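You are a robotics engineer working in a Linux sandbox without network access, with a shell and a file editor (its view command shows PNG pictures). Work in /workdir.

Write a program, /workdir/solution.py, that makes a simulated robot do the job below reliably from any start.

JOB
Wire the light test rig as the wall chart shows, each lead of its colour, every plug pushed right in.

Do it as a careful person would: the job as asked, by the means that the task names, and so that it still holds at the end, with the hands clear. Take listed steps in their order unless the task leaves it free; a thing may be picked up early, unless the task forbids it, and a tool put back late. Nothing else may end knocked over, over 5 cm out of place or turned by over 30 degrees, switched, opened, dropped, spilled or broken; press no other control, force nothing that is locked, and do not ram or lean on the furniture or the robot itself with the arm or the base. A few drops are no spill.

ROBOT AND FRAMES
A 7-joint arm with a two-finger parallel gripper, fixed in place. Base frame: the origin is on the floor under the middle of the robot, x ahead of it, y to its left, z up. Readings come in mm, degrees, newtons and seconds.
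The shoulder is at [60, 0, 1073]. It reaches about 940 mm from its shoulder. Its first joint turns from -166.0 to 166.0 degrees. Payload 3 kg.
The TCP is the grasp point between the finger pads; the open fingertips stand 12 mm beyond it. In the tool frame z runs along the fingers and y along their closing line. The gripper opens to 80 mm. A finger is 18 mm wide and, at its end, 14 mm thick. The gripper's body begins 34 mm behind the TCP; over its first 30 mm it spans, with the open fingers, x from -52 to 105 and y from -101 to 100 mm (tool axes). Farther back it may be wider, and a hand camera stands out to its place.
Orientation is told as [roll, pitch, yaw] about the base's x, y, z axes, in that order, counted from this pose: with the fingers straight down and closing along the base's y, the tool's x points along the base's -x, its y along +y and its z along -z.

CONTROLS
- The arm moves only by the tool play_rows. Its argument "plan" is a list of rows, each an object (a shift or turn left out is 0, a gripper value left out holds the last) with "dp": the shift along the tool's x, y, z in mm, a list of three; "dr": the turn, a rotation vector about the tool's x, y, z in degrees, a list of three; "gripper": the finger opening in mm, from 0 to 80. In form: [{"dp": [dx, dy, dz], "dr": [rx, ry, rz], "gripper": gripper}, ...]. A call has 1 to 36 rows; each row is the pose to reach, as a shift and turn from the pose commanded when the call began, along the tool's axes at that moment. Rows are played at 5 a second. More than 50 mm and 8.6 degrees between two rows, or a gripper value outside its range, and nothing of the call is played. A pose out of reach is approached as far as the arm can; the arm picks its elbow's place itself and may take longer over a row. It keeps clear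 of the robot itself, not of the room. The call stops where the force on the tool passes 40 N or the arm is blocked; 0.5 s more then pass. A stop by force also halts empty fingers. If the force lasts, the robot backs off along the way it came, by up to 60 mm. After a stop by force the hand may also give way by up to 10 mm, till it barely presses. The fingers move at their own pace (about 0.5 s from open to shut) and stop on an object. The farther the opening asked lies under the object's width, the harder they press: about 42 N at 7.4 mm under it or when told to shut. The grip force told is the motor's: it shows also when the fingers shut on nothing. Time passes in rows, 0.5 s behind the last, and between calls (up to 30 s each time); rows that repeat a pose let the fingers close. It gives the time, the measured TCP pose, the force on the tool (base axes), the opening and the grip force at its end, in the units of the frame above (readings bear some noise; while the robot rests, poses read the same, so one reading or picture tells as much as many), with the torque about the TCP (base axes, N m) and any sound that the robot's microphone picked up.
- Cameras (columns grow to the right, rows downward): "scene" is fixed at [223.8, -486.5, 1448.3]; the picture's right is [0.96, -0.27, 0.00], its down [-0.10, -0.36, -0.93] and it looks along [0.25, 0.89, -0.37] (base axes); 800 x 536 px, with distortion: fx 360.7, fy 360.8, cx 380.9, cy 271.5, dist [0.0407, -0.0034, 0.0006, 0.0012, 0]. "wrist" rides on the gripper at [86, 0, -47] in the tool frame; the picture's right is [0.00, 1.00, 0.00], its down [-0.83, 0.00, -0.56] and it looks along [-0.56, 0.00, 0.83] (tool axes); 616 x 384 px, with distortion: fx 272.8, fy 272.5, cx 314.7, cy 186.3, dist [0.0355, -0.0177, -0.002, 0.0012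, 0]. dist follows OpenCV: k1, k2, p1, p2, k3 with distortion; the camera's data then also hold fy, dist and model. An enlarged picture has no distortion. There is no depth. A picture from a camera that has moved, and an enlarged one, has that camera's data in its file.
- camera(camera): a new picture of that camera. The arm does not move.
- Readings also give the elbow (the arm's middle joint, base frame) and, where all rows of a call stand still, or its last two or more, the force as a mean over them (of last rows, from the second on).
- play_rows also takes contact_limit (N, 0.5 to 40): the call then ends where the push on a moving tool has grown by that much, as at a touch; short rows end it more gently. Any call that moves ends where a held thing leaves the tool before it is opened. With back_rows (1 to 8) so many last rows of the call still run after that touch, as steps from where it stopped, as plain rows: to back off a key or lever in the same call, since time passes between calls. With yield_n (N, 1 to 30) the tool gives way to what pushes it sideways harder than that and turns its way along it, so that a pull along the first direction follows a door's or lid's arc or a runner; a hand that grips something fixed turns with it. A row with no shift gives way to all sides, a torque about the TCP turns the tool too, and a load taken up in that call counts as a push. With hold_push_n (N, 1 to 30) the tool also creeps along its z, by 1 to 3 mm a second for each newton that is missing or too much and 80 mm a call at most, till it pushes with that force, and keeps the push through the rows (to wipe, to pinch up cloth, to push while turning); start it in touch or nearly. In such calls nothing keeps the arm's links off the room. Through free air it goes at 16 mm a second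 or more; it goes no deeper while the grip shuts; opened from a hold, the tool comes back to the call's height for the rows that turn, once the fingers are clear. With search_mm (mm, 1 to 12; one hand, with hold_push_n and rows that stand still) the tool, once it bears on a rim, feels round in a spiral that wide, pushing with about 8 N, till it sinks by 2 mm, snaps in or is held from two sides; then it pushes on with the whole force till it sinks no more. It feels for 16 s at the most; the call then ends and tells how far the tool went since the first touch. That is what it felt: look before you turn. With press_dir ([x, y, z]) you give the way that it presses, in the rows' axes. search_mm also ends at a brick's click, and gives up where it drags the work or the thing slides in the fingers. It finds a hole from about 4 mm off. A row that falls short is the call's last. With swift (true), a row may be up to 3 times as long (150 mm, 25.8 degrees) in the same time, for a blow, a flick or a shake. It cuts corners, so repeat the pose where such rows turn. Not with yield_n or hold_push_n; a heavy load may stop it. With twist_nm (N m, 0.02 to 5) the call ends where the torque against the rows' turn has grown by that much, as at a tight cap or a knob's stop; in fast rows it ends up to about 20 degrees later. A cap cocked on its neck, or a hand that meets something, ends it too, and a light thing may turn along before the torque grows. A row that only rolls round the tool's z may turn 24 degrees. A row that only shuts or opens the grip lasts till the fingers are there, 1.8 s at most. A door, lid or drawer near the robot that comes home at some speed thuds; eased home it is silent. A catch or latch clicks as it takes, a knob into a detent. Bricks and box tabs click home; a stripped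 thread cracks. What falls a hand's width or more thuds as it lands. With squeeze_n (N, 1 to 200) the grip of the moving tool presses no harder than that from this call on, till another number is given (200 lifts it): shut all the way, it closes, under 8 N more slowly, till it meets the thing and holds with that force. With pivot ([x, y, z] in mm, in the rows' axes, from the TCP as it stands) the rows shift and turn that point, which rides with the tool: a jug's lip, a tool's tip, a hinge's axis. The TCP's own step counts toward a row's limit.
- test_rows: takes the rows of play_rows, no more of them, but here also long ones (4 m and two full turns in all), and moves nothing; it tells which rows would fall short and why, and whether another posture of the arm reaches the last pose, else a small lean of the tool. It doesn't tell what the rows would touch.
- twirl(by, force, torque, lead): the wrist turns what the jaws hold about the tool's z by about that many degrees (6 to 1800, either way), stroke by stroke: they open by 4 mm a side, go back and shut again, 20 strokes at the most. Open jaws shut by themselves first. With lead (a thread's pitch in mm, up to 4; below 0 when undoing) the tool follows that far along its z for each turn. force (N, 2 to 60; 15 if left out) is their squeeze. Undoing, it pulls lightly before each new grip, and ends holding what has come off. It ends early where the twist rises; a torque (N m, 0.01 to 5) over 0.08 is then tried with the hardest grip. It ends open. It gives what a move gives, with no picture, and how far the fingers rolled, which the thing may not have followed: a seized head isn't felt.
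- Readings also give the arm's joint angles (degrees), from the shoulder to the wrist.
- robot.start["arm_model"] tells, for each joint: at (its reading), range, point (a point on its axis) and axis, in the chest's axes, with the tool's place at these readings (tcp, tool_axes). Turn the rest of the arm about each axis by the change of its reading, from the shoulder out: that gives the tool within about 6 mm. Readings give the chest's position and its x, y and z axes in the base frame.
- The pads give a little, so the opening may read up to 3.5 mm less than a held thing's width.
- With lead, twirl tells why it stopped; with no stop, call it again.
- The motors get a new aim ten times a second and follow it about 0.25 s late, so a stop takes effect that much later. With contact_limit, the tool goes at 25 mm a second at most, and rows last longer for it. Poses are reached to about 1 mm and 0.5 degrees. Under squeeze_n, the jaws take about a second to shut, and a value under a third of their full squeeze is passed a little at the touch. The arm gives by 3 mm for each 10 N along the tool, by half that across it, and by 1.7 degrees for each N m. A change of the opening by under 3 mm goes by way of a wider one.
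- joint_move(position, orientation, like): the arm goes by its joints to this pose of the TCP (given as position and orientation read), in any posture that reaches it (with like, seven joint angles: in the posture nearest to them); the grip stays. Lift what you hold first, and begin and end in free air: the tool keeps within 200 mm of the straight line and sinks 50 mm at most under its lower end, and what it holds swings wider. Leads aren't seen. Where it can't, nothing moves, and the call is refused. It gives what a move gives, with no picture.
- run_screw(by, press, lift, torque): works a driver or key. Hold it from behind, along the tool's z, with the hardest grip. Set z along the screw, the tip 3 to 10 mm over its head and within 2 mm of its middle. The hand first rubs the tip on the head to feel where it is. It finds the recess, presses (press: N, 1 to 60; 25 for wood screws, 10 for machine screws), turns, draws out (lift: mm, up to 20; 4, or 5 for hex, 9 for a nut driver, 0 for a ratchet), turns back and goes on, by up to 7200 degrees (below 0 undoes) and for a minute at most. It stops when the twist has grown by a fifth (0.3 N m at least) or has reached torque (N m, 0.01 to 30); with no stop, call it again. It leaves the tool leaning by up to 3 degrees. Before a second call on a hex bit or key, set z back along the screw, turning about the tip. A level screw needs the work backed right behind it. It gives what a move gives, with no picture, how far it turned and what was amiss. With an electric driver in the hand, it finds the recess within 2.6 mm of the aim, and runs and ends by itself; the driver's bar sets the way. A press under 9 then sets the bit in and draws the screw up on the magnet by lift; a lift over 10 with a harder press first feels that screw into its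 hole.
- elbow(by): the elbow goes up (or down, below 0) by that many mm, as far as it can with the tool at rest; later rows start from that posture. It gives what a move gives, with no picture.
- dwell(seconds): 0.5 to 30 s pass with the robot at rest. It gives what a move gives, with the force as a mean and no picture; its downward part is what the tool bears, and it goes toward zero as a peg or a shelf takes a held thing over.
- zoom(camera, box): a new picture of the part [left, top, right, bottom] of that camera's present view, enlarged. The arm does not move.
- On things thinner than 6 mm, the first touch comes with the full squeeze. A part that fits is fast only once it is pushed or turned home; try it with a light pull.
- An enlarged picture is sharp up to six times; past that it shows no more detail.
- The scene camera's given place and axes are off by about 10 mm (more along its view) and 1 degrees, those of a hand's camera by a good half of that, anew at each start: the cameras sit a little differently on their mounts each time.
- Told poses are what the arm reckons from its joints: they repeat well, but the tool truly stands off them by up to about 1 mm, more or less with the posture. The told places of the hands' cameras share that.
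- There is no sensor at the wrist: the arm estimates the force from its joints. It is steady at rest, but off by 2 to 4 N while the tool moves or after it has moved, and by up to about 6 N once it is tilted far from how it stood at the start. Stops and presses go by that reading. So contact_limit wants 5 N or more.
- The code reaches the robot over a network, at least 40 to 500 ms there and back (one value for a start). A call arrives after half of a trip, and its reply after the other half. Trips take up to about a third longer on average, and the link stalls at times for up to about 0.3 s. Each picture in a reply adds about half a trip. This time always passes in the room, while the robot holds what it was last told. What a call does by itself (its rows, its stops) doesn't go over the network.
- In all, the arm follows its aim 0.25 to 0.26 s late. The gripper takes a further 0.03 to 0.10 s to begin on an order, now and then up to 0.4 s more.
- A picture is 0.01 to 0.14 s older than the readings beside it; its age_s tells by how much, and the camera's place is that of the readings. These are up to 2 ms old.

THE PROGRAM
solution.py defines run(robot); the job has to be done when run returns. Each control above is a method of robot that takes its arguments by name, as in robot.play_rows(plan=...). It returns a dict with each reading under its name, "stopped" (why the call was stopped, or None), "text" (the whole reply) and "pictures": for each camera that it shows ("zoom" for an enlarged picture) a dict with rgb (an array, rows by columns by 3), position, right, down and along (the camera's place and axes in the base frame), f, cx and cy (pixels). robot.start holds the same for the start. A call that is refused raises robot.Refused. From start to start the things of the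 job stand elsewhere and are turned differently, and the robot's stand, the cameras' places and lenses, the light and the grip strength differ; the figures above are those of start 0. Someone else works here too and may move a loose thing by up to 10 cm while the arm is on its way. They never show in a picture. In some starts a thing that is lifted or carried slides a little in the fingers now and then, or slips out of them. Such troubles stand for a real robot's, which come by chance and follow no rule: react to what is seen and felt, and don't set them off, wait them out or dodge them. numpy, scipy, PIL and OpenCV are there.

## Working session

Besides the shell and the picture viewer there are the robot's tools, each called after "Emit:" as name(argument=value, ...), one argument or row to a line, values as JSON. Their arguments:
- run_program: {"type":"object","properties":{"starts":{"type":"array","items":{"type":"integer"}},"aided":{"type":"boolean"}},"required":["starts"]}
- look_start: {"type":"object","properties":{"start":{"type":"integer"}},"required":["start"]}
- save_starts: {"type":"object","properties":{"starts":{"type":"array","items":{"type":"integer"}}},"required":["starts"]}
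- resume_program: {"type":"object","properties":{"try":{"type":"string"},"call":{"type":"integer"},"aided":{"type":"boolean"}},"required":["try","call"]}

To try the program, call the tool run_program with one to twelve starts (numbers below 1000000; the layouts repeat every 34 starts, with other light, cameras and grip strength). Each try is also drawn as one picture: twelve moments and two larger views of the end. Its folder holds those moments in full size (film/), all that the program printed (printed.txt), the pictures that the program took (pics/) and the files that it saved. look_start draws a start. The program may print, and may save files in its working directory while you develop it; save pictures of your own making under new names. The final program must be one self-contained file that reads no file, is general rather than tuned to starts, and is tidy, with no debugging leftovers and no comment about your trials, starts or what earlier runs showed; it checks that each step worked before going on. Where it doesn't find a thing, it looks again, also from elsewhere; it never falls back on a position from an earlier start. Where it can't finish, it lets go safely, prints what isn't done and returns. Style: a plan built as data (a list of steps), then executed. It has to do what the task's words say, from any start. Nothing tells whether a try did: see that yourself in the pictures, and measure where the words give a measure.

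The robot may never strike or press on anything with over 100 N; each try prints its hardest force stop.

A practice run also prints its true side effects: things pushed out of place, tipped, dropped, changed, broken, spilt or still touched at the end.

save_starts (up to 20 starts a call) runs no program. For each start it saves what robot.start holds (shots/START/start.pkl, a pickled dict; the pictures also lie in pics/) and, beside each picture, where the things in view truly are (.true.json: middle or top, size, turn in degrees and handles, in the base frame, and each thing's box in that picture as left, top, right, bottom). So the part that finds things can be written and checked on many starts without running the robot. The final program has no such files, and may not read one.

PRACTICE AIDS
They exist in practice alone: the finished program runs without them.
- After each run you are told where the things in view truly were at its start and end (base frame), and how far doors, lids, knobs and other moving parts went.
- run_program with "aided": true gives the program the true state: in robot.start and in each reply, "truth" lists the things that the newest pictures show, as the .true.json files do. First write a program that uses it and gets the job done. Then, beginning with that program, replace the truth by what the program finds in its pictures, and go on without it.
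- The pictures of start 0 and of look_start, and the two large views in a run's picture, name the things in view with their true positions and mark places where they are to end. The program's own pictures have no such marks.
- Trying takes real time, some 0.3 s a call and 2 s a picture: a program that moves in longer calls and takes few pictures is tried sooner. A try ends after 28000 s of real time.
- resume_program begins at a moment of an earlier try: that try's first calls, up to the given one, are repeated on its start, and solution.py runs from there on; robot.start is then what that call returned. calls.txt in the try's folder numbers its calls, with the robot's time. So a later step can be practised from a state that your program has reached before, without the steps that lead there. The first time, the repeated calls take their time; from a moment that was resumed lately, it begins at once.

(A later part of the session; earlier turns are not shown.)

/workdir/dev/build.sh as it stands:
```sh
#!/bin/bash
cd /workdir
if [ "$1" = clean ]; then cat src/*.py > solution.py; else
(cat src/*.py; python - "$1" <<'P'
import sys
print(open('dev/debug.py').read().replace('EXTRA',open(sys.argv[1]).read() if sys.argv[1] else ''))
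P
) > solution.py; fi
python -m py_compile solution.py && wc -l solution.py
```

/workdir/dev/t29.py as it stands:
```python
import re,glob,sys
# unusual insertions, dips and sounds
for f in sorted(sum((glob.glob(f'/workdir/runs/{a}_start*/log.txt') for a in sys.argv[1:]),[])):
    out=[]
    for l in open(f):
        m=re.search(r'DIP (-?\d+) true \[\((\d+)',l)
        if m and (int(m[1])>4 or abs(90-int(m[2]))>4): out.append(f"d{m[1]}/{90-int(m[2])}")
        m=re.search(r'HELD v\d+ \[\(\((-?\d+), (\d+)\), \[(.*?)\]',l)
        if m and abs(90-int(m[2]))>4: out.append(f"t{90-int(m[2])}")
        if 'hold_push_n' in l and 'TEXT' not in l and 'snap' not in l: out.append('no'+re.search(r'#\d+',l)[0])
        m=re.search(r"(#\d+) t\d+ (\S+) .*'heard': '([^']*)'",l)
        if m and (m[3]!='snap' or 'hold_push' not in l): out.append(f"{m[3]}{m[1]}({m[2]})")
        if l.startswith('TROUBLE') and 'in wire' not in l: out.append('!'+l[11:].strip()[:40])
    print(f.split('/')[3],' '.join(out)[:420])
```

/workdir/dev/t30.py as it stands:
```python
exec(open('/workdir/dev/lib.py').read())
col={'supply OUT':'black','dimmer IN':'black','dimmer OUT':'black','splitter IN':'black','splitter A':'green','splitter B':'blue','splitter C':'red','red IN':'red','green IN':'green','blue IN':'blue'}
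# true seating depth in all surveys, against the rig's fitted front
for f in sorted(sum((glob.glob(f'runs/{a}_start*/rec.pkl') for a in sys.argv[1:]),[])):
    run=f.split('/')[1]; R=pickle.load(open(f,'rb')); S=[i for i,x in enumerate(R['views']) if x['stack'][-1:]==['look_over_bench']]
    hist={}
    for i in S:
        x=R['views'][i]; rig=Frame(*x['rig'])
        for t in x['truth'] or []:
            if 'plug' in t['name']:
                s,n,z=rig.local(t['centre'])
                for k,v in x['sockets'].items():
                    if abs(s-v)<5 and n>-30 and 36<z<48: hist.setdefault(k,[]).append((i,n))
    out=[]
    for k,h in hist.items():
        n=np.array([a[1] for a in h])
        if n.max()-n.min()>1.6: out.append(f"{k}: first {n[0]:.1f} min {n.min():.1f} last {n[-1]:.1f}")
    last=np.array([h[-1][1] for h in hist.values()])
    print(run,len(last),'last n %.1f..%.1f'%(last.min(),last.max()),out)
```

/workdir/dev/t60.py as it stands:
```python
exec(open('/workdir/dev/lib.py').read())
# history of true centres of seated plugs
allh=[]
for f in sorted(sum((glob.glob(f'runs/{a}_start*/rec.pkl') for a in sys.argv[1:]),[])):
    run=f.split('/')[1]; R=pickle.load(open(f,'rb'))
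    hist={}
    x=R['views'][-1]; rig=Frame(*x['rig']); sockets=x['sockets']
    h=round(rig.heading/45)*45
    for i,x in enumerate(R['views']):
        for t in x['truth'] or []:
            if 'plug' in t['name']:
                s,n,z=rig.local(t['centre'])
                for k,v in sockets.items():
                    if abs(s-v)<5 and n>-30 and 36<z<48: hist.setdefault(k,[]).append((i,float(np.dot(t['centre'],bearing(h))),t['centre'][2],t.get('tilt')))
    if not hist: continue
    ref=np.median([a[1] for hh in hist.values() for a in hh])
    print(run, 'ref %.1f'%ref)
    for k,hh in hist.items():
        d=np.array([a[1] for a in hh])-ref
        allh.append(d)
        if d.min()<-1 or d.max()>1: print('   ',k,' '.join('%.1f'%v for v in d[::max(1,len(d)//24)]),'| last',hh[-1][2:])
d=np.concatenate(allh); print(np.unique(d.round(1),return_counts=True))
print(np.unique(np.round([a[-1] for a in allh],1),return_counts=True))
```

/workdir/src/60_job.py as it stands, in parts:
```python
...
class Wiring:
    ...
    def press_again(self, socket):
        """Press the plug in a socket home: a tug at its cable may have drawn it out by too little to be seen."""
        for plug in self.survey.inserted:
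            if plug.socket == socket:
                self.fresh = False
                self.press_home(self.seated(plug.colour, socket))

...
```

Emit:
run_program(
  starts=[368,351,374,377,379,385,396,398,400,404,406,407],
  aided=true,
)

```text
start 368: the program ran to its end; ended at 849 s after 389 calls; force stops 0; side effects: none; picture: runs/041_start368/film.png
truly, at the start (base frame, mm): black test lead middle [170.0, 621.0, 743.0]; black barrel plug middle [123.0, 534.0, 747.0], turned 167.0 degrees; black barrel plug middle [173.0, 522.0, 747.0], turned 167.0 degrees; black test lead middle [333.0, 551.0, 743.0]; black barrel plug middle [268.0, 478.0, 747.0], turned 158.0 degrees; black barrel plug middle [316.0, 459.0, 747.0], turned 158.0 degrees; green test lead middle [528.0, 346.0, 743.0]; green barrel plug middle [445.0, 269.0, 747.0], turned 167.0 degrees; green barrel plug middle [495.0, 257.0, 747.0], turned 167.0 degrees; blue test lead middle [651.0, 234.0, 743.0]; blue barrel plug middle [601.0, 147.0, 747.0], turned 145.0 degrees; blue barrel plug middle [644.0, 118.0, 747.0], turned 145.0 degrees; red test lead middle [426.0, 429.0, 743.0]; red barrel plug middle [334.0, 366.0, 747.0], turned 125.0 degrees; red barrel plug middle [364.0, 324.0, 747.0], turned 125.0 degrees
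truly, at the end (base frame, mm): black test lead middle [213.0, 598.0, 761.0]; black barrel plug middle [304.0, 637.0, 782.0], turned -45.0 degrees; black barrel plug middle [245.0, 697.0, 781.0], turned -45.0 degrees; black test lead middle [302.0, 513.0, 761.0]; black barrel plug middle [392.0, 550.0, 782.0], turned -45.0 degrees; black barrel plug middle [341.0, 601.0, 782.0], turned -45.0 degrees; green test lead middle [470.0, 377.0, 757.0]; green barrel plug middle [617.0, 324.0, 782.0], turned -45.0 degrees; green barrel plug middle [423.0, 518.0, 782.0], turned -45.0 degrees; blue test lead middle [529.0, 322.0, 761.0]; blue barrel plug middle [454.0, 487.0, 782.0], turned -45.0 degrees; blue barrel plug middle [685.0, 257.0, 782.0], turned -45.0 degrees; red test lead middle [531.0, 333.0, 763.0]; red barrel plug middle [550.0, 391.0, 782.0], turned -45.0 degrees; red barrel plug middle [485.0, 456.0, 782.0], turned 135.0 degrees
The rig is wired as the chart shows.

start 351: the program ran to its end; ended at 835 s after 422 calls; force stops 0; side effects: none; picture: runs/041_start351/film.png
truly, at the start (base frame, mm): black test lead middle [267.0, 650.0, 744.0]; black barrel plug middle [180.0, 603.0, 747.0], turned 133.0 degrees; black barrel plug middle [215.0, 565.0, 747.0], turned 133.0 degrees; black test lead middle [235.0, 559.0, 743.0]; black barrel plug middle [159.0, 494.0, 747.0], turned 146.0 degrees; black barrel plug middle [202.0, 465.0, 747.0], turned 146.0 degrees; green test lead middle [451.0, 450.0, 744.0]; green barrel plug middle [406.0, 341.0, 747.0], turned 167.0 degrees; green barrel plug middle [447.0, 328.0, 747.0], turned 172.0 degrees; blue test lead middle [580.0, 307.0, 743.0]; blue barrel plug middle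 [530.0, 197.0, 747.0], turned 168.0 degrees; blue barrel plug middle [581.0, 186.0, 747.0], turned 168.0 degrees; red test lead middle [425.0, 416.0, 743.0]; red barrel plug middle [306.0, 409.0, 747.0], turned 111.0 degrees; red barrel plug middle [319.0, 357.0, 747.0], turned 104.0 degrees
truly, at the end (base frame, mm): black test lead middle [252.0, 659.0, 761.0]; black barrel plug middle [304.0, 708.0, 782.0], turned -45.0 degrees; black barrel plug middle [245.0, 767.0, 782.0], turned -45.0 degrees; black test lead middle [288.0, 612.0, 766.0]; black barrel plug middle [392.0, 620.0, 782.0], turned -45.0 degrees; black barrel plug middle [341.0, 671.0, 782.0], turned 135.0 degrees; green test lead middle [482.0, 454.0, 765.0]; green barrel plug middle [617.0, 395.0, 782.0], turned -45.0 degrees; green barrel plug middle [423.0, 589.0, 783.0], turned -44.0 degrees; blue test lead middle [528.0, 395.0, 763.0]; blue barrel plug middle [454.0, 558.0, 782.0], turned -45.0 degrees; blue barrel plug middle [685.0, 328.0, 782.0], turned -45.0 degrees; red test lead middle [476.0, 453.0, 757.0]; red barrel plug middle [550.0, 462.0, 782.0], turned -45.0 degrees; red barrel plug middle [485.0, 527.0, 782.0], turned -45.0 degrees
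truly, parts that move: door lever turns from 0 (shut) to 40 (open) degrees: -0 at the start, -0 to -0 on the way, -0 at the end
The rig is wired as the chart shows.

start 374: the program ran to its end; ended at 934 s after 441 calls; force stops 0; side effects: none; picture: runs/041_start374/film.png
truly, at the start (base frame, mm): black test lead middle [169.0, 650.0, 743.0]; black barrel plug middle [76.0, 613.0, 747.0], turned 127.0 degrees; black barrel plug middle [107.0, 572.0, 747.0], turned 127.0 degrees; black test lead middle [231.0, 480.0, 743.0]; black barrel plug middle [165.0, 406.0, 747.0], turned 154.0 degrees; black barrel plug middle [211.0, 383.0, 747.0], turned 154.0 degrees; green test lead middle [515.0, 388.0, 743.0]; green barrel plug middle [455.0, 318.0, 747.0], turned 147.0 degrees; green barrel plug middle [499.0, 290.0, 747.0], turned 147.0 degrees; blue test lead middle [621.0, 272.0, 743.0]; blue barrel plug middle [555.0, 258.0, 747.0], turned 112.0 degrees; blue barrel plug middle [575.0, 210.0, 747.0], turned 112.0 degrees; red test lead middle [360.0, 502.0, 743.0]; red barrel plug middle [259.0, 439.0, 747.0], turned 165.0 degrees; red barrel plug middle [309.0, 426.0, 747.0], turned 165.0 degrees
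truly, at the end (base frame, mm): black test lead middle [175.0, 635.0, 762.0]; black barrel plug middle [269.0, 673.0, 782.0], turned -45.0 degrees; black barrel plug middle [209.0, 732.0, 782.0], turned -45.0 degrees; black test lead middle [295.0, 535.0, 771.0]; black barrel plug middle [357.0, 585.0, 782.0], turned -45.0 degrees; black barrel plug middle [306.0, 636.0, 782.0], turned 135.0 degrees; green test lead middle [442.0, 418.0, 758.0]; green barrel plug middle [582.0, 359.0, 782.0], turned -44.0 degrees; green barrel plug middle [388.0, 554.0, 782.0], turned -45.0 degrees; blue test lead middle [503.0, 394.0, 777.0]; blue barrel plug middle [419.0, 523.0, 782.0], turned -45.0 degrees; blue barrel plug middle [649.0, 292.0, 782.0], turned -45.0 degrees; red test lead middle [401.0, 422.0, 756.0]; red barrel plug middle [449.0, 492.0, 781.0], turned -47.0 degrees; red barrel plug middle [515.0, 426.0, 782.0], turned -45.0 degrees
The rig is wired as the chart shows.

start 377: the program ran to its end; ended at 820 s after 401 calls; force stops 0; side effects: none; picture: runs/041_start377/film.png
truly, at the start (base frame, mm): black test lead middle [168.0, 581.0, 743.0]; black barrel plug middle [82.0, 531.0, 747.0], turned 135.0 degrees; black barrel plug middle [119.0, 495.0, 747.0], turned 135.0 degrees; black test lead middle [380.0, 523.0, 743.0]; black barrel plug middle [295.0, 494.0, 747.0], turned 129.0 degrees; black barrel plug middle [328.0, 454.0, 747.0], turned 129.0 degrees; green test lead middle [464.0, 275.0, 743.0]; green barrel plug middle [358.0, 216.0, 747.0], turned 132.0 degrees; green barrel plug middle [393.0, 177.0, 747.0], turned 132.0 degrees; blue test lead middle [696.0, 130.0, 743.0]; blue barrel plug middle [584.0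, 89.0, 747.0], turned 120.0 degrees; blue barrel plug middle [610.0, 44.0, 747.0], turned 120.0 degrees; red test lead middle [480.0, 375.0, 744.0]; red barrel plug middle [367.0, 333.0, 747.0], turned 122.0 degrees; red barrel plug middle [395.0, 290.0, 747.0], turned 122.0 degrees
truly, at the end (base frame, mm): black test lead middle [246.0, 565.0, 763.0]; black barrel plug middle [340.0, 602.0, 782.0], turned -45.0 degrees; black barrel plug middle [280.0, 661.0, 782.0], turned -45.0 degrees; black test lead middle [345.0, 478.0, 766.0]; black barrel plug middle [427.0, 514.0, 782.0], turned -45.0 degrees; black barrel plug middle [376.0, 565.0, 782.0], turned -45.0 degrees; green test lead middle [493.0, 314.0, 754.0]; green barrel plug middle [653.0, 289.0, 782.0], turned -45.0 degrees; green barrel plug middle [458.0, 483.0, 782.0], turned -45.0 degrees; blue test lead middle [562.0, 281.0, 770.0]; blue barrel plug middle [489.0, 452.0, 783.0], turned -44.0 degrees; blue barrel plug middle [720.0, 221.0, 782.0], turned -45.0 degrees; red test lead middle [475.0, 348.0, 765.0]; red barrel plug middle [586.0, 356.0, 782.0], turned -45.0 degrees; red barrel plug middle [521.0, 421.0, 782.0], turned -45.0 degrees
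The rig is wired as the chart shows.

start 379: the program ran to its end; ended at 922 s after 425 calls; force stops 0; side effects: none; picture: runs/041_start379/film.png
truly, at the start (base frame, mm): black test lead middle [256.0, 578.0, 743.0]; black barrel plug middle [158.0, 563.0, 747.0], turned 114.0 degrees; black barrel plug middle [179.0, 515.0, 747.0], turned 114.0 degrees; black test lead middle [388.0, 591.0, 743.0]; black barrel plug middle [323.0, 539.0, 747.0], turned 143.0 degrees; black barrel plug middle [364.0, 507.0, 747.0], turned 143.0 degrees; green test lead middle [544.0, 371.0, 746.0]; green barrel plug middle [446.0, 362.0, 747.0], turned 120.0 degrees; green barrel plug middle [472.0, 317.0, 747.0], turned 119.0 degrees; blue test lead middle [589.0, 281.0, 743.0]; blue barrel plug middle [498.0, 202.0, 747.0], turned 144.0 degrees; blue barrel plug middle [540.0, 171.0, 747.0], turned 144.0 degrees; red test lead middle [460.0, 486.0, 743.0]; red barrel plug middle [370.0, 420.0, 747.0], turned 159.0 degrees; red barrel plug middle [418.0, 402.0, 747.0], turned 159.0 degrees
truly, at the end (base frame, mm): black test lead middle [248.0, 634.0, 762.0]; black barrel plug middle [340.0, 673.0, 782.0], turned -45.0 degrees; black barrel plug middle [280.0, 732.0, 782.0], turned -45.0 degrees; black test lead middle [349.0, 547.0, 770.0]; black barrel plug middle [427.0, 585.0, 782.0], turned -45.0 degrees; black barrel plug middle [376.0, 636.0, 782.0], turned -45.0 degrees; green test lead middle [495.0, 408.0, 754.0]; green barrel plug middle [653.0, 359.0, 782.0], turned -45.0 degrees; green barrel plug middle [458.0, 554.0, 782.0], turned -45.0 degrees; blue test lead middle [548.0, 357.0, 766.0]; blue barrel plug middle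 [489.0, 523.0, 782.0], turned -44.0 degrees; blue barrel plug middle [720.0, 292.0, 782.0], turned -45.0 degrees; red test lead middle [490.0, 470.0, 768.0]; red barrel plug middle [521.0, 492.0, 782.0], turned -45.0 degrees; red barrel plug middle [586.0, 427.0, 782.0], turned -45.0 degrees
truly, parts that move: door lever turns from 0 (shut) to 40 (open) degrees: -0 at the start, -0 to -0 on the way, -0 at the end
The rig is wired as the chart shows.

start 385: the program ran to its end; ended at 872 s after 420 calls; force stops 0; side effects: none; picture: runs/041_start385/film.png
truly, at the start (base frame, mm): black test lead middle [267.0, 650.0, 744.0]; black barrel plug middle [180.0, 603.0, 747.0], turned 133.0 degrees; black barrel plug middle [215.0, 565.0, 747.0], turned 133.0 degrees; black test lead middle [235.0, 559.0, 743.0]; black barrel plug middle [159.0, 494.0, 747.0], turned 146.0 degrees; black barrel plug middle [202.0, 465.0, 747.0], turned 146.0 degrees; green test lead middle [451.0, 450.0, 744.0]; green barrel plug middle [406.0, 341.0, 747.0], turned 167.0 degrees; green barrel plug middle [447.0, 328.0, 747.0], turned 172.0 degrees; blue test lead middle [580.0, 307.0, 743.0]; blue barrel plug middle [530.0, 197.0, 747.0], turned 168.0 degrees; blue barrel plug middle [581.0, 186.0, 747.0], turned 168.0 degrees; red test lead middle [425.0, 416.0, 743.0]; red barrel plug middle [306.0, 409.0, 747.0], turned 111.0 degrees; red barrel plug middle [319.0, 357.0, 747.0], turned 104.0 degrees
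truly, at the end (base frame, mm): black test lead middle [254.0, 659.0, 761.0]; black barrel plug middle [304.0, 708.0, 782.0], turned -45.0 degrees; black barrel plug middle [245.0, 767.0, 782.0], turned -45.0 degrees; black test lead middle [288.0, 613.0, 766.0]; black barrel plug middle [392.0, 620.0, 782.0], turned -45.0 degrees; black barrel plug middle [341.0, 671.0, 782.0], turned 135.0 degrees; green test lead middle [485.0, 458.0, 763.0]; green barrel plug middle [617.0, 395.0, 782.0], turned -45.0 degrees; green barrel plug middle [423.0, 589.0, 782.0], turned -45.0 degrees; blue test lead middle [511.0, 402.0, 759.0]; blue barrel plug middle [685.0, 328.0, 782.0], turned 135.0 degrees; blue barrel plug middle [454.0, 558.0, 782.0], turned -45.0 degrees; red test lead middle [481.0, 455.0, 757.0]; red barrel plug middle [550.0, 462.0, 782.0], turned -45.0 degrees; red barrel plug middle [485.0, 527.0, 782.0], turned -45.0 degrees
The rig is wired as the chart shows.

start 396: the program ran to its end; ended at 1018 s after 470 calls; force stops 0; side effects: none; picture: runs/041_start396/film.png
truly, at the start (base frame, mm): black test lead middle [181.0, 721.0, 744.0]; black barrel plug middle [85.0, 693.0, 747.0], turned 122.0 degrees; black barrel plug middle [114.0, 650.0, 747.0], turned 122.0 degrees; black test lead middle [235.0, 687.0, 744.0]; black barrel plug middle [163.0, 625.0, 747.0], turned 147.0 degrees; black barrel plug middle [200.0, 590.0, 747.0], turned 148.0 degrees; green test lead middle [465.0, 334.0, 743.0]; green barrel plug middle [349.0, 301.0, 747.0], turned 118.0 degrees; green barrel plug middle [373.0, 256.0, 747.0], turned 118.0 degrees; blue test lead middle [586.0, 283.0, 743.0]; blue barrel plug middle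 [469.0, 253.0, 747.0], turned 117.0 degrees; blue barrel plug middle [492.0, 207.0, 747.0], turned 117.0 degrees; red test lead middle [385.0, 567.0, 743.0]; red barrel plug middle [271.0, 539.0, 747.0], turned 142.0 degrees; red barrel plug middle [311.0, 508.0, 747.0], turned 142.0 degrees
truly, at the end (base frame, mm): black test lead middle [228.0, 708.0, 773.0]; black barrel plug middle [269.0, 743.0, 782.0], turned 135.0 degrees; black barrel plug middle [209.0, 803.0, 782.0], turned 134.0 degrees; black test lead middle [276.0, 640.0, 762.0]; black barrel plug middle [356.0, 656.0, 782.0], turned -45.0 degrees; black barrel plug middle [305.0, 707.0, 782.0], turned 135.0 degrees; green test lead middle [430.0, 450.0, 761.0]; green barrel plug middle [582.0, 430.0, 782.0], turned -45.0 degrees; green barrel plug middle [388.0, 625.0, 782.0], turned 135.0 degrees; blue test lead middle [479.0, 423.0, 764.0]; blue barrel plug middle [419.0, 593.0, 782.0], turned -45.0 degrees; blue barrel plug middle [649.0, 363.0, 783.0], turned -45.0 degrees; red test lead middle [418.0, 489.0, 757.0]; red barrel plug middle [450.0, 562.0, 782.0], turned -45.0 degrees; red barrel plug middle [515.0, 497.0, 781.0], turned -44.0 degrees
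truly, parts that move: door lever turns from 0 (shut) to 40 (open) degrees: -0 at the start, -0 to -0 on the way, -0 at the end
black lead from supply OUT to dimmer IN: the plug did not snap in; looking again
The rig is wired as the chart shows.

start 398: the program ran to its end; ended at 798 s after 395 calls; force stops 0; side effects: none; picture: runs/041_start398/film.png
truly, at the start (base frame, mm): black test lead middle [354.0, 688.0, 743.0]; black barrel plug middle [316.0, 611.0, 747.0], turned 153.0 degrees; black barrel plug middle [362.0, 588.0, 747.0], turned 153.0 degrees; black test lead middle [404.0, 586.0, 743.0]; black barrel plug middle [337.0, 509.0, 747.0], turned 158.0 degrees; black barrel plug middle [385.0, 490.0, 747.0], turned 158.0 degrees; green test lead middle [633.0, 367.0, 743.0]; green barrel plug middle [541.0, 309.0, 747.0], turned 121.0 degrees; green barrel plug middle [568.0, 265.0, 747.0], turned 121.0 degrees; blue test lead middle [778.0, 192.0, 743.0]; blue barrel plug middle [673.0, 162.0, 747.0], turned 100.0 degrees; blue barrel plug middle [682.0, 111.0, 747.0], turned 100.0 degrees; red test lead middle [550.0, 494.0, 743.0]; red barrel plug middle [470.0, 477.0, 747.0], turned 109.0 degrees; red barrel plug middle [486.0, 428.0, 747.0], turned 109.0 degrees
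truly, at the end (base frame, mm): black test lead middle [372.0, 671.0, 768.0]; black barrel plug middle [351.0, 732.0, 782.0], turned -45.0 degrees; black barrel plug middle [410.0, 673.0, 783.0], turned -42.0 degrees; black test lead middle [405.0, 547.0, 763.0]; black barrel plug middle [498.0, 585.0, 783.0], turned -45.0 degrees; black barrel plug middle [447.0, 636.0, 782.0], turned -45.0 degrees; green test lead middle [563.0, 386.0, 757.0]; green barrel plug middle [723.0, 359.0, 782.0], turned -45.0 degrees; green barrel plug middle [529.0, 554.0, 783.0], turned -45.0 degrees; blue test lead middle [633.0, 353.0, 766.0]; blue barrel plug middle [560.0, 523.0, 782.0], turned -45.0 degrees; blue barrel plug middle [791.0, 292.0, 782.0], turned -44.0 degrees; red test lead middle [590.0, 431.0, 770.0]; red barrel plug middle [656.0, 427.0, 782.0], turned -46.0 degrees; red barrel plug middle [591.0, 491.0, 782.0], turned -45.0 degrees
truly, parts that move: door lever turns from 0 (shut) to 40 (open) degrees: -0 at the start, -0 to -0 on the way, -0 at the end
The rig is wired as the chart shows.

start 400: the program ran to its end; ended at 983 s after 460 calls; force stops 0; side effects: none; picture: runs/041_start400/film.png
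truly, at the start (base frame, mm): black test lead middle [188.0, 641.0, 743.0]; black barrel plug middle [102.0, 590.0, 747.0], turned 136.0 degrees; black barrel plug middle [139.0, 554.0, 747.0], turned 136.0 degrees; black test lead middle [415.0, 608.0, 743.0]; black barrel plug middle [315.0, 619.0, 747.0], turned 99.0 degrees; black barrel plug middle [325.0, 568.0, 747.0], turned 99.0 degrees; green test lead middle [613.0, 429.0, 743.0]; green barrel plug middle [550.0, 365.0, 747.0], turned 171.0 degrees; green barrel plug middle [601.0, 357.0, 747.0], turned 171.0 degrees; blue test lead middle [656.0, 243.0, 743.0]; blue barrel plug middle [588.0, 143.0, 747.0], turned 158.0 degrees; blue barrel plug middle [636.0, 124.0, 747.0], turned 158.0 degrees; red test lead middle [476.0, 537.0, 743.0]; red barrel plug middle [373.0, 485.0, 747.0], turned 169.0 degrees; red barrel plug middle [424.0, 475.0, 747.0], turned 169.0 degrees; blue t-shirt middle [791.0, 61.0, 788.0], its own corners (two of the hem, then the upper outer ends) [[719.0, 121.0, 748.0], [812.0, 67.0, 746.0], [643.0, 26.0, 756.0], [785.0, 152.0, 745.0]], the middle of its top edge [847.0, -41.0, 748.0], 12% lying open
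truly, at the end (base frame, mm): black test lead middle [280.0, 671.0, 762.0]; black barrel plug middle [375.0, 708.0, 782.0], turned -45.0 degrees; black barrel plug middle [315.0, 768.0, 782.0], turned -46.0 degrees; black test lead middle [375.0, 577.0, 761.0]; black barrel plug middle [412.0, 671.0, 782.0], turned -45.0 degrees; green test lead middle [544.0, 453.0, 759.0]; green barrel plug middle [688.0, 395.0, 782.0], turned -45.0 degrees; green barrel plug middle [494.0, 589.0, 782.0], turned -45.0 degrees; blue test lead middle [590.0, 386.0, 759.0]; blue barrel plug middle [525.0, 558.0, 782.0], turned -45.0 degrees; blue barrel plug middle [755.0, 328.0, 782.0], turned -45.0 degrees; red test lead middle [524.0, 514.0, 768.0]; red barrel plug middle [556.0, 527.0, 782.0], turned -45.0 degrees; red barrel plug middle [621.0, 462.0, 782.0], turned -45.0 degrees; blue t-shirt middle [791.0, 61.0, 788.0], its own corners (two of the hem, then the upper outer ends) [[719.0, 121.0, 748.0], [812.0, 67.0, 746.0], [643.0, 26.0, 756.0], [785.0, 152.0, 745.0]], the middle of its top edge [847.0, -41.0, 748.0], 12% lying open; grey laundry basket middle [781.0, 39.0, 785.0], turned -135.0 degrees
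The rig is wired as the chart shows.

start 404: the program ran to its end; ended at 814 s after 383 calls; force stops 0; side effects: none; picture: runs/041_start404/film.png
truly, at the start (base frame, mm): black test lead middle [281.0, 668.0, 743.0]; black barrel plug middle [206.0, 615.0, 747.0], turned 131.0 degrees; black barrel plug middle [240.0, 576.0, 747.0], turned 131.0 degrees; black test lead middle [264.0, 530.0, 743.0]; black barrel plug middle [204.0, 451.0, 747.0], turned 158.0 degrees; black barrel plug middle [252.0, 432.0, 747.0], turned 158.0 degrees; green test lead middle [595.0, 266.0, 743.0]; green barrel plug middle [479.0, 276.0, 747.0], turned 97.0 degrees; green barrel plug middle [478.0, 223.0, 747.0], turned 102.0 degrees; blue test lead middle [619.0, 236.0, 743.0]; blue barrel plug middle [549.0, 139.0, 747.0], turned 157.0 degrees; blue barrel plug middle [593.0, 117.0, 747.0], turned 154.0 degrees; red test lead middle [507.0, 419.0, 743.0]; red barrel plug middle [386.0, 420.0, 747.0], turned 103.0 degrees; red barrel plug middle [398.0, 369.0, 747.0], turned 102.0 degrees
truly, at the end (base frame, mm): black test lead middle [263.0, 628.0, 760.0]; black barrel plug middle [340.0, 673.0, 782.0], turned -45.0 degrees; black barrel plug middle [280.0, 732.0, 782.0], turned -46.0 degrees; black test lead middle [343.0, 540.0, 761.0]; black barrel plug middle [427.0, 585.0, 782.0], turned -45.0 degrees; black barrel plug middle [376.0, 636.0, 782.0], turned -45.0 degrees; green test lead middle [531.0, 408.0, 779.0]; green barrel plug middle [653.0, 359.0, 782.0], turned 135.0 degrees; green barrel plug middle [458.0, 554.0, 782.0], turned -45.0 degrees; blue test lead middle [561.0, 364.0, 775.0]; blue barrel plug middle [720.0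, 292.0, 782.0], turned -46.0 degrees; blue barrel plug middle [490.0, 523.0, 782.0], turned -45.0 degrees; red test lead middle [507.0, 356.0, 764.0]; red barrel plug middle [586.0, 426.0, 782.0], turned -45.0 degrees; red barrel plug middle [521.0, 492.0, 782.0], turned 135.0 degrees
truly, parts that move: door lever turns from 0 (shut) to 40 (open) degrees: -0 at the start, -0 to -0 on the way, -0 at the end
The rig is wired as the chart shows.

start 406: the program ran to its end; ended at 823 s after 417 calls; force stops 0; side effects: none; picture: runs/041_start406/film.png
truly, at the start (base frame, mm): black test lead middle [250.0, 600.0, 743.0]; black barrel plug middle [151.0, 598.0, 747.0], turned 107.0 degrees; black barrel plug middle [166.0, 548.0, 747.0], turned 107.0 degrees; black test lead middle [360.0, 592.0, 743.0]; black barrel plug middle [276.0, 537.0, 747.0], turned 150.0 degrees; black barrel plug middle [321.0, 512.0, 747.0], turned 150.0 degrees; green test lead middle [589.0, 426.0, 775.0]; green barrel plug middle [508.0, 355.0, 747.0], turned 146.0 degrees; green barrel plug middle [551.0, 325.0, 747.0], turned 146.0 degrees; blue test lead middle [668.0, 294.0, 743.0]; blue barrel plug middle [583.0, 236.0, 747.0], turned 161.0 degrees; blue barrel plug middle [632.0, 220.0, 747.0], turned 161.0 degrees; red test lead middle [424.0, 376.0, 743.0]; red barrel plug middle [305.0, 361.0, 747.0], turned 110.0 degrees; red barrel plug middle [322.0, 312.0, 747.0], turned 109.0 degrees
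truly, at the end (base frame, mm): black test lead middle [252.0, 630.0, 765.0]; black barrel plug middle [340.0, 673.0, 782.0], turned -45.0 degrees; black barrel plug middle [280.0, 732.0, 782.0], turned 134.0 degrees; black test lead middle [330.0, 558.0, 762.0]; black barrel plug middle [427.0, 585.0, 782.0], turned -45.0 degrees; black barrel plug middle [376.0, 636.0, 782.0], turned -45.0 degrees; green test lead middle [498.0, 406.0, 773.0]; green barrel plug middle [458.0, 554.0, 782.0], turned 136.0 degrees; green barrel plug middle [653.0, 359.0, 782.0], turned -44.0 degrees; blue test lead middle [551.0, 354.0, 761.0]; blue barrel plug middle [720.0, 292.0, 782.0], turned -45.0 degrees; blue barrel plug middle [490.0, 523.0, 782.0], turned -45.0 degrees; red test lead middle [491.0, 414.0, 770.0]; red barrel plug middle [586.0, 427.0, 782.0], turned -45.0 degrees; red barrel plug middle [521.0, 491.0, 782.0], turned -45.0 degrees
truly, parts that move: door lever turns from 0 (shut) to 40 (open) degrees: -0 at the start, -0 to -0 on the way, -0 at the end
The rig is wired as the chart shows.

start 407: the program ran to its end; ended at 902 s after 407 calls; force stops 0; side effects: none; picture: runs/041_start407/film.png
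truly, at the start (base frame, mm): black test lead middle [731.0, 369.0, 743.0]; black barrel plug middle [648.0, 379.0, 747.0], turned 85.0 degrees; black barrel plug middle [643.0, 328.0, 747.0], turned 85.0 degrees; black test lead middle [666.0, 301.0, 743.0]; black barrel plug middle [563.0, 311.0, 747.0], turned 125.0 degrees; black barrel plug middle [592.0, 269.0, 747.0], turned 125.0 degrees; green test lead middle [719.0, -42.0, 743.0]; green barrel plug middle [619.0, -27.0, 747.0], turned 80.0 degrees; green barrel plug middle [610.0, -78.0, 747.0], turned 80.0 degrees; blue test lead middle [704.0, -165.0, 743.0]; blue barrel plug middle [586.0, -126.0, 747.0], turned 98.0 degrees; blue barrel plug middle [594.0, -177.0, 747.0], turned 98.0 degrees; red test lead middle [731.0, 113.0, 743.0]; red barrel plug middle [641.0, 152.0, 747.0], turned 86.0 degrees; red barrel plug middle [638.0, 100.0, 747.0], turned 86.0 degrees
truly, at the end (base frame, mm): black test lead middle [682.0, 356.0, 761.0]; black barrel plug middle [766.0, 336.0, 782.0], turned -90.0 degrees; black barrel plug middle [765.0, 420.0, 781.0], turned -91.0 degrees; black test lead middle [683.0, 248.0, 763.0]; black barrel plug middle [766.0, 284.0, 782.0], turned -90.0 degrees; black barrel plug middle [766.0, 212.0, 782.0], turned -90.0 degrees; green test lead middle [710.0, 29.0, 758.0]; green barrel plug middle [766.0, -107.0, 782.0], turned -90.0 degrees; green barrel plug middle [766.0, 168.0, 782.0], turned -90.0 degrees; blue test lead middle [684.0, -37.0, 757.0]; blue barrel plug middle [766.0, -202.0, 782.0], turned -90.0 degrees; blue barrel plug middle [766.0, 124.0, 782.0], turned -90.0 degrees; red test lead middle [709.0, 68.0, 759.0]; red barrel plug middle [766.0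, -12.0, 782.0], turned -90.0 degrees; red barrel plug middle [766.0, 80.0, 782.0], turned -90.0 degrees
truly, parts that move: door lever turns from 0 (shut) to 40 (open) degrees: -0 at the start, -0 to -0 on the way, -0 at the end
The rig is wired as the chart shows.
```

```bash
cd /workdir; python3 dev/t29.py 041 | sed 's/no#[0-9]* //g'; python3 dev/t30.py 041; python3 dev/t60.py 041 | grep -v ref | cut -c1-200; for f in runs/041_*/log.txt; do echo $f $(grep -c "press_again.*stopped" $f) $(grep "press_again" $f | grep hold_push | sed 's/.* at [-0-9.]*,\([-0-9.]*\),.*/\1/' | tr '\n' ' '); done; grep press_again runs/041_start400/log.txt | head -18 | cut -c1-200; grep -h press_again runs/041_*/log.txt | grep -o "q\[.*\]" | tr -d 'q[]' | awk '{if($3>m||-$3>m)m=($3>0?$3:-$3); if($5>k||-$5>k)k=($5>0?$5:-$5)} END{print m,k}'
```

```text
041_start351 d10/10 d6/8 no#410
041_start368 no#376
041_start374 d4/7 no#429
041_start377 no#388
041_start379 no#413
041_start385 d10/11 d6/7 no#408
041_start396 d-6/-8 d-6/43 !insert the plug did not snap in no#458
041_start398 d4/6 no#383
041_start400 pop#261(pick) no#448
041_start404 no#371
041_start406 no#405
041_start407 no#395
041_start351 10 last n -14.9..-14.0 []
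041_start368 10 last n -14.9..-13.9 []
041_start374 10 last n -13.6..-12.9 []
041_start377 10 last n -14.5..-13.7 []
041_start379 10 last n -14.0..-13.2 []
041_start385 10 last n -13.6..-13.0 []
041_start396 10 last n -14.5..-13.6 []
041_start398 10 last n -15.0..-14.1 []
041_start400 10 last n -14.6..-14.1 []
041_start404 10 last n -14.2..-13.1 []
041_start406 10 last n -14.5..-13.5 []
041_start407 10 last n -14.5..-13.6 []
    splitter C -1.4 -1.4 -1.4 -1.4 -1.4 -1.4 -1.4 -1.4 -1.4 -1.4 -1.4 -1.4 -1.4 -1.4 -1.4 -1.4 -1.4 -1.4 -1.4 -1.4 -1.4 -1.4 -1.4 -1.4 -1.4 -1.4 -1.4 -1.4 -1.4 -1.4 -1.4 -1.4 -1.4 -1.4 -1.4 -1.4 -0.7 
(array([-1.4, -1. , -0.7,  0. ,  0.7]), array([  36,   59,  284, 3386,  409]))
(array([-1. , -0.7,  0. ,  0.7]), array([ 1,  7, 92, 20]))
runs/041_start351/log.txt 0
runs/041_start368/log.txt 0
runs/041_start374/log.txt 0
runs/041_start377/log.txt 0
runs/041_start379/log.txt 0
runs/041_start385/log.txt 0
runs/041_start396/log.txt 0
runs/041_start398/log.txt 0
runs/041_start400/log.txt 0
runs/041_start404/log.txt 0
runs/041_start406/log.txt 0
runs/041_start407/log.txt 0
 
```

```bash
cd /workdir; tail -45 runs/041_start400/log.txt | grep -v TEXT | cut -c1-190; for f in runs/041_*/log.txt; do echo $f $(grep hold_push $f | grep -v "snap\|TEXT" | sed 's/.* at [-0-9.]*,\([-0-9.]*\),.*/\1/' | tr '\n' ' '); done; grep -n "TROUBLE\|DIP\|MOVE" runs/041_start396/log.txt | head -30 | cut -c1-150
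```

```text
   #418 t900 press_home play8  at -0.2,-18.5,74.0 w21.8 f[0. 1. 1.] q[ 41  44   6  98 -10  22   8]  
   #419 t903 press_home play11 {'contact_limit': 7} at -0.3,-18.3,49.6 w21.8 f[-1. -1.  2.] q[ 42  47   5  97 -10  20   9]  
   #420 t904 press_home play4  at 0.4,-18.4,49.4 w12.6 f[-0. -2.  1.] q[ 42  47   5  97 -10  20   9]  
   #421 t907 press_home play10 {'hold_push_n': 20} at 0.5,-18.2,49.5 w12.8 f[  1. -19.   5.] q[ 42  47   5  97 -10  21   9]  
   #422 t909 press_home/let_go play4  at 0.6,-18.2,49.6 w23.8 f[-1. -0.  1.] q[ 42  47   5  97 -10  21   9]  
   #423 t911 press_home/let_go/rise play3  at 0.5,-24.5,67.1 w23.8 f[0. 1. 0.] q[ 41  44   5 100 -10  21   9]  
   #424 t912 press_home/let_go/rise play3  at 0.4,-29.6,67.9 w23.8 f[-0.  1.  1.] q[ 42  43   5 101 -10  21   9]  
   #425 t914 press_home/let_go/rise play4  at 0.4,-29.6,67.9 w54.0 f[-0.  1.  1.] q[ 42  43   5 101 -10  21   9]  
   #426 t915 press_home/let_go/rise play5  at 0.5,-49.1,165.0 w54.0 f[-0. -0.  1.] q[ 40  30   8 108  -9  28   8]  
   #427 t918 press_home play10  at 91.4,-18.5,73.0 w21.8 f[0. 0. 1.] q[32 45  8 97 -7 22 -2]  
   #428 t921 press_home play10 {'contact_limit': 7} at 92.3,-18.0,49.8 w21.8 f[-1.  0.  2.] q[33 48  7 96 -8 20 -2]  
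   #429 t923 press_home play4  at 92.4,-18.0,49.8 w12.8 f[-1.  0.  2.] q[33 48  7 96 -8 20 -1]  
   #430 t925 press_home play10 {'hold_push_n': 20} at 92.6,-17.7,49.8 w12.8 f[ -2. -20.   6.] q[33 48  7 96 -8 22 -2]  
   #431 t928 press_home/let_go play4  at 92.6,-17.5,49.3 w23.8 f[-1.  0.  1.] q[33 48  7 96 -8 21 -2]  
   #432 t929 press_home/let_go/rise play3  at 92.7,-24.0,68.1 w23.8 f[-0. -1.  0.] q[33 44  7 99 -8 21 -1]  
   #433 t930 press_home/let_go/rise play3  at 91.8,-29.5,66.7 w23.8 f[-1.  0. -0.] q[ 32  44   7 100  -7  21  -2]  
   #434 t932 press_home/let_go/rise play4  at 91.9,-29.4,66.7 w54.0 f[-1.  1. -0.] q[ 32  44   7 100  -7  21  -2]  
   #435 t934 press_home/let_go/rise play5  at 93.3,-47.8,165.1 w54.0 f[-0. -1.  1.] q[ 30  31   9 106  -6  28  -3]  
   #436 t936 press_home play10  at 186.8,-18.0,73.9 w21.8 f[-0. -0. -0.] q[ 24  47   9  93  -5  25 -12]  
   #437 t939 press_home play11 {'contact_limit': 7} at 187.2,-18.2,49.6 w21.8 f[-2.  1.  1.] q[ 24  50   8  92  -5  23 -12]  
   #438 t941 press_home play4  at 187.3,-18.3,49.7 w13.0 f[0. 1. 1.] q[ 24  50   8  92  -5  23 -12]  
   #439 t944 press_home play10 {'hold_push_n': 20} at 187.7,-18.0,49.5 w12.8 f[ -2. -20.   6.] q[ 24  50   8  91  -5  24 -12]  
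   #440 t946 press_home/let_go play4  at 187.6,-18.0,49.6 w23.8 f[-1.  0.  0.] q[ 24  50   8  91  -5  24 -12]  
   #441 t948 press_home/let_go/rise play3  at 186.2,-23.7,67.8 w23.8 f[-0. -0. -1.] q[ 24  47   8  94  -5  24 -11]  
   #442 t949 press_home/let_go/rise play3  at 188.1,-30.3,67.4 w23.8 f[-1.  2. -1.] q[ 23  46   9  96  -5  24 -12]  
   #443 t951 press_home/let_go/rise play4  at 188.0,-30.3,67.3 w54.0 f[-1.  2. -1.] q[ 23  46   9  96  -5  24 -12]  
   #444 t952 press_home/let_go/rise play5  at 187.1,-47.7,165.0 w54.0 f[0. 0. 0.] q[ 22  33  10 102  -4  30 -12]  
   #445 t955 press_home play10  at 281.2,-18.2,72.9 w21.8 f[-0.  1.  1.] q[ 16  52  10  84  -3  29 -21]  
   #446 t958 press_home play10 {'contact_limit': 7} at 282.0,-18.4,50.5 w21.8 f[-1. -0.  2.] q[ 16  54  10  83  -3  28 -21]  
   #447 t960 press_home play4  at 282.4,-18.7,50.6 w12.6 f[ 0. -1.  2.] q[ 16  54  10  83  -3  28 -21]  
   #448 t962 press_home play10 {'hold_push_n': 20} at 282.7,-18.2,50.4 w12.6 f[ -2. -19.   5.] q[ 17  55  10  82  -4  29 -21]  
   #449 t965 press_home/let_go play4  at 282.7,-18.2,50.5 w23.6 f[-1. -2.  1.] q[ 17  55  10  82  -4  29 -21]  
   #450 t966 press_home/let_go/rise play3  at 282.2,-24.5,68.3 w23.6 f[-0.  0. -0.] q[ 16  51  10  86  -3  28 -21]  
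   #451 t967 press_home/let_go/rise play3  at 282.9,-30.9,68.3 w23.6 f[-1.  1.  0.] q[ 16  51  10  87  -3  29 -21]  
   #452 t969 press_home/let_go/rise play4  at 282.8,-30.8,68.2 w53.6 f[-1.  1.  1.] q[ 16  51  10  87  -3  29 -21]  
   #453 t971 press_home/let_go/rise play5  at 282.7,-47.6,164.7 w53.6 f[-0. -1. -0.] q[ 13  38  12  94  -2  35 -22]  
   #454 t973 look_over_bench play8  at 220.1,-110.4,304.9 w79.6 f[-1. -1. -1.] q[ 24  38   8  66 -10  99 -13]  
   #456 t976 look_over_bench play8  at -20.1,-109.9,304.9 w79.6 f[ 0. -0. -0.] q[38 32 15 75 -5 96  7]  
   #458 t978 look_over_bench play8  at -259.2,-110.9,305.4 w79.6 f[-1. -0. -0.] q[ 57  48  19  50  -4 104  28]  
SURVEY v87 | IN supUT:1.2,0 dimIN:1.1,1 dimUT:1.1,0 splIN:1.2,0 spl C:0.9,1 redIN:1.1,2 spl A:1.1,2 greIN:1.1,2 spl B:0.9,2 bluIN:1.0,2 | TW 97 100 
   #460 t983  play16  at 220.0,-356.5,279.1 w79.6 f[-1. -0.  1.] q[ 19 -17  -1 145   0  52  18]  
runs/041_start351/log.txt -17.8 -18.5 -18.2 -17.9 -17.7 -18.2 -18.4 -18.0 -18.2 -18.4
runs/041_start368/log.txt -18.3 -18.4 -17.7 -18.0 -17.6 -17.4 -16.5 -18.9 -18.5 -17.5
runs/041_start374/log.txt -21.5 -19.7 -18.7 -18.5 -18.8 -18.4 -18.1 -17.3 -18.1 -19.0 -17.8 -18.3 -19.8
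runs/041_start377/log.txt -20.1 -17.8 -18.2 -18.8 -17.8 -18.5 -17.8 -19.0 -18.4 -18.3 -17.8
runs/041_start379/log.txt -18.5 -18.0 -17.9 -17.9 -18.4 -18.2 -17.8 -18.9 -18.1 -17.9
runs/041_start385/log.txt -18.4 -18.3 -18.4 -18.1 -18.8 -17.8 -17.4 -17.7 -18.7 -17.5
runs/041_start396/log.txt -12.8 -11.8 -12.2 -10.9 -13.5 -13.3 -17.5 -18.3 -18.5 -18.8 -18.4 -18.5 -18.2 -17.9 -17.7 -19.2
runs/041_start398/log.txt -18.6 -18.1 -19.0 -17.4 -18.5 -18.2 -18.3 -18.7 -18.2 -18.7
runs/041_start400/log.txt -19.1 -18.2 -17.6 -16.4 -18.0 -18.6 -18.2 -17.7 -18.0 -18.2
runs/041_start404/log.txt -18.7 -18.6 -18.3 -18.4 -18.4 -18.0 -18.1 -18.2 -18.4 -18.2
runs/041_start406/log.txt -18.9 -18.6 -18.2 -18.6 -18.3 -18.6 -18.4 -18.2 -18.5 -18.4
runs/041_start407/log.txt -19.4 -18.0 -17.9 -18.0 -18.5 -18.9 -18.7 -18.0 -18.1 -18.2 -17.7
22:MOVE splitter C PLUG cost 0.00 swing -184 r(-110,-157)@-176 f1 (-6,0) a0 k0 g6 l0.7 d0.0
26:   DIP -4 true [(90, 6.4)] base 135
27:  v15 MOVE splitter C PLUG cost 0.00 swing -185 r(-110,-158)@-175 f1 (-6,0) a0 k0 g6 l0.7 d0
47:MOVE red IN SHIFT cost 1.57 swing 230 r(-43,-150)@130 f-1 (0,0) a0 k0 g4.5 l0.7 d0.0
49:  v19 MOVE red IN SHIFT cost 1.57 swing 229 r(-41,-150)@131 f-1 (0,0) a0 k0 g4.5 l0.7 d0.0
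66:MOVE red IN PLUG cost 3.03 swing 145 r(-81,-133)@-145 f1 (-6,0) a0 k0 g6 l4.7 d0.0
71:   DIP -6 true [(98, 8.4)] base 135
72:  v24 MOVE red IN PLUG cost 2.95 swing 144 r(-79,-135)@-144 f1 (-6,0) a0 k0 g6 l4.7 d0
92:MOVE splitter IN PLUG cost 0.00 swing -191 k(-247,-172)@-169 f1 (-6,0) a0 k0 g6 l0.7 d0.0
97:   DIP -2 true [(89, 6.4)] base 135
98:  v29 MOVE splitter IN PLUG cost 0.00 swing -192 k(-247,-174)@-168 f1 (-6,0) a0 k0 g6 l0.7 d0
118:MOVE dimmer OUT PLUG cost 0.00 swing -195 k(-159,-222)@-165 f1 (-6,0) a0 k0 g6 l0.7 d0.0
122:   DIP 0 true [(90, 6.4)] base 136
123:  v34 MOVE dimmer OUT PLUG cost 0.00 swing -195 k(-160,-224)@-165 f1 (-6,0) a0 k0 g6 l0.7 d0
143:MOVE dimmer IN SHIFT cost 2.54 swing 222 k(-292,-156)@138 f-1 (14,0) a0 k15 g4.5 l0.7 d0.0
145:  v38 MOVE dimmer IN SHIFT cost 2.65 swing 220 k(-291,-156)@140 f-1 (14,0) a0 k15 g4.5 l0.7 d0.0
161:MOVE dimmer IN PLUG cost 0.00 swing -102 k(-324,-182)@102 f1 (-6,0) a0 k0 g6 l0.7 d0.0
165:   DIP -2 true [(90, 6.4)] base 138
166:  v43 MOVE dimmer IN PLUG cost 0.00 swing -102 k(-324,-183)@102 f1 (-6,0) a0 k0 g6 l0.7 d0
185:MOVE supply OUT SHIFT cost 4.62 swing -196 k(-281,-76)@-164 f-1 (7,0) a0 k-15 g4.5 l0.7 d0.0
187:  v47 MOVE supply OUT SHIFT cost 4.63 swing -197 k(-281,-76)@-163 f-1 (7,0) a0 k-15 g4.5 l0.7 d0.0
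203:MOVE supply OUT SHIFT cost 3.31 swing -200 k(-312,-123)@-160 f1 (7,0) a0 k0 g4.5 l0.7 d0.0
208:   DIP -6 true [(47, 16.4)] base 134
209:  v52 MOVE supply OUT PLUG cost 2.94 swing -197 k(-311,-125)@-163 f1 (-6,0) a-16 k10 g6 l4.7 d0
240:TROUBLE in insert the plug did not snap in
254:MOVE supply OUT PLUG cost 0.00 swing -11 k(-351,-142)@11 f1 (-6,0) a0 k0 g6 l0.7 d0.0
257:   DIP 2 true [(90, 6.4)] base 125
258:  v57 MOVE supply OUT PLUG cost 0.00 swing -10 k(-351,-142)@10 f1 (-6,0) a0 k0 g6 l0.7 d0
276:MOVE green IN PLUG cost 0.00 swing -156 g(113,-272)@156 f1 (-6,0) a0 k0 g6 l0.7 d0.0
279:   DIP -4 true [(90, 6.4)] base 135
```

```bash
cd /workdir; grep -n "BLOCKER\|SURVEY\|MOVE\|TROUBLE" runs/041_start400/log.txt | sed -n 18,45p | sed 's/SURVEY \(v[0-9]*\).*| IN/\1 IN/' | cut -c1-170; dev/build.sh clean; cp solution.py tmp/solution_042.py; rm -rf tmp/src_042; cp -r src tmp/src_042; tail -52 solution.py
```

```text
124:MOVE splitter C PLUG cost 0.67 swing -225 r(-101,-180)@-135 f1 (-6,0) a0 k-20 g6 l0.7 d0.0
130:  v39 MOVE splitter C PLUG cost 0.67 swing -224 r(-101,-181)@-136 f1 (-6,0) a0 k-20 g6 l0.7 d0
149:v42 IN spl C:1.1,2 redIN:1.1,2 spl A:0.8,1 greIN:1.1,2 | TW 25 25 
150:MOVE splitter IN PLUG cost 0.00 swing -144 k(-236,-120)@144 f1 (-6,0) a0 k0 g6 l0.7 d0.0
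155:  v44 MOVE splitter IN PLUG cost 0.00 swing -145 k(-235,-121)@145 f1 (-6,0) a0 k0 g6 l0.7 d0
173:v47 IN splIN:1.2,0 spl C:1.1,2 redIN:1.1,2 spl A:0.8,1 greIN:1.1,2 | TW 63 67 
174:MOVE dimmer OUT PLUG cost 0.00 swing -77 k(-203,-159)@77 f1 (-6,0) a0 k0 g6 l0.7 d0.0
178:  v49 MOVE dimmer OUT PLUG cost 0.00 swing -78 k(-205,-160)@78 f1 (-6,0) a0 k0 g6 l0.7 d0
195:v52 IN dimUT:1.1,1 splIN:1.2,1 spl C:1.1,2 redIN:1.1,2 spl A:0.8,1 greIN:1.1,2 | TW 106 109 
196:MOVE dimmer IN PLUG cost 0.00 swing -179 k(-366,-290)@179 f1 (-6,0) a0 k0 g6 l0.7 d0.0
201:  v54 MOVE dimmer IN PLUG cost 0.00 swing -182 k(-365,-292)@-178 f1 (-6,0) a0 k0 g6 l0.7 d0
220:v57 IN dimIN:1.1,0 dimUT:1.1,0 splIN:1.2,0 spl C:1.1,2 redIN:1.1,2 spl A:0.8,1 greIN:1.1,2 | TW 62 83 
221:MOVE supply OUT PLUG cost 0.00 swing -138 k(-305,-291)@138 f1 (-6,0) a0 k0 g6 l0.7 d0.0
225:  v59 MOVE supply OUT PLUG cost 0.00 swing -138 k(-304,-293)@138 f1 (-6,0) a0 k0 g6 l0.7 d0
242:v62 IN supUT:1.2,0 dimIN:1.1,0 dimUT:1.1,0 splIN:1.2,1 spl C:1.1,2 redIN:1.1,2 spl A:0.8,2 greIN:1.1,2 | TW 97 131 
243:BLOCKER r(-1,-10)@0 splitter C
244:MOVE splitter C SHIFT cost 0.00 swing 0 r(-0,-12)@0 f1 (-6,0) a0.0 k0.0 g4.0 l0.7 d0.0
259:v65 IN supUT:1.2,0 dimIN:1.1,1 dimUT:1.2,1 splIN:1.1,0 redIN:1.1,2 spl A:1.1,2 greIN:1.1,2 | TW 97 100 
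260:MOVE splitter B SHIFT cost 3.77 swing -201 b(295,-263)@-159 f-1 (-7,0) a14 k0 g4.5 l0.7 d0.0
263:  v66 MOVE splitter B SHIFT cost 3.77 swing -201 b(295,-262)@-159 f-1 (-7,0) a14 k0 g4.5 l0.7 d0.0
278:v69 IN supUT:1.2,0 dimIN:1.1,0 dimUT:1.1,0 splIN:1.2,1 redIN:1.1,2 spl A:1.1,2 greIN:1.1,2 | TW 97 100 
279:MOVE splitter B PLUG cost 0.00 swing -118 b(177,-200)@118 f1 (-6,0) a0 k0 g6 l0.7 d0.0
283:  v71 MOVE splitter B PLUG cost 0.00 swing -118 b(177,-201)@118 f1 (-6,0) a0 k0 g6 l0.7 d0
301:v74 IN supUT:1.2,0 dimIN:1.1,1 dimUT:1.1,1 splIN:1.2,0 redIN:1.1,2 spl A:1.1,2 greIN:1.1,2 spl B:1.1,2 | TW 97 100 
302:MOVE blue IN PLUG cost 0.00 swing 104 b(315,-247)@-104 f1 (-6,0) a0 k0 g6 l0.7 d0.0
306:  v76 MOVE blue IN PLUG cost 0.00 swing 103 b(315,-247)@-103 f1 (-6,0) a0 k0 g6 l0.7 d0
323:v79 IN supUT:1.1,0 dimIN:1.1,1 dimUT:1.2,0 splIN:1.2,0 redIN:1.1,1 spl A:1.1,2 greIN:1.1,2 spl B:1.1,2 bluIN:1.1,2 | TW 97 100 
324:MOVE splitter C PLUG cost 1.27 swing -111 r(-2,-147)@111 f1 (-6,0) a0 k0 g3 l4.7 d0.0
1415 solution.py


# ---------------------------------------------------------------- the plan

@dataclass
class Step:
    """An entry of the plan. Its action raises Trouble unless it sees or feels that it has worked."""
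    aim: str
    action: Callable
    tries: int = 1
    vital: bool = False


def preparation_plan(job):
    return [Step("find the rig", job.find_rig, 2, vital=True),
            Step("locate the sockets", job.find_sockets, 2, vital=True),
            Step("read the chart", job.read_chart, 2, vital=True),
            Step("feel the bench's height", job.feel_bench, 3, vital=True)]


def wiring_plan(job):
    """The later rounds check each lead again, and mend what was left undone or has been disturbed."""
    each_lead = [Step(f"plug in the {lead}", partial(job.wire, lead)) for lead in job.handiest_order()]
    each_plug = [Step(f"press the plug at {socket} home", partial(job.press_again, socket)) for socket in SOCKETS]
    return [*each_lead * ROUNDS, *each_plug, *each_lead, Step("draw the hand back", job.withdraw, 2)]


def execute(plan, job):
    """Carry the steps out in turn; tells whether all the vital ones worked."""
    for step in plan:
        for _ in range(step.tries):
            try:
                step.action()
                break
            except Trouble as trouble:
                print(f"Could not {step.aim}: {trouble}")
                if job.rig:
                    job.recover()
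        else:
            if step.vital:
                return False
    return True


def run(robot):
    job = Wiring(robot)
    if not execute(preparation_plan(job), job):
        print("Not done: no lead is wired.")
        return
    execute(wiring_plan(job), job)
    undone = [str(lead) for lead in job.leads if not job.is_wired(lead)]
    print(f"Not done: the {', the '.join(undone)}." if undone else "The rig is wired as the chart shows.")
```

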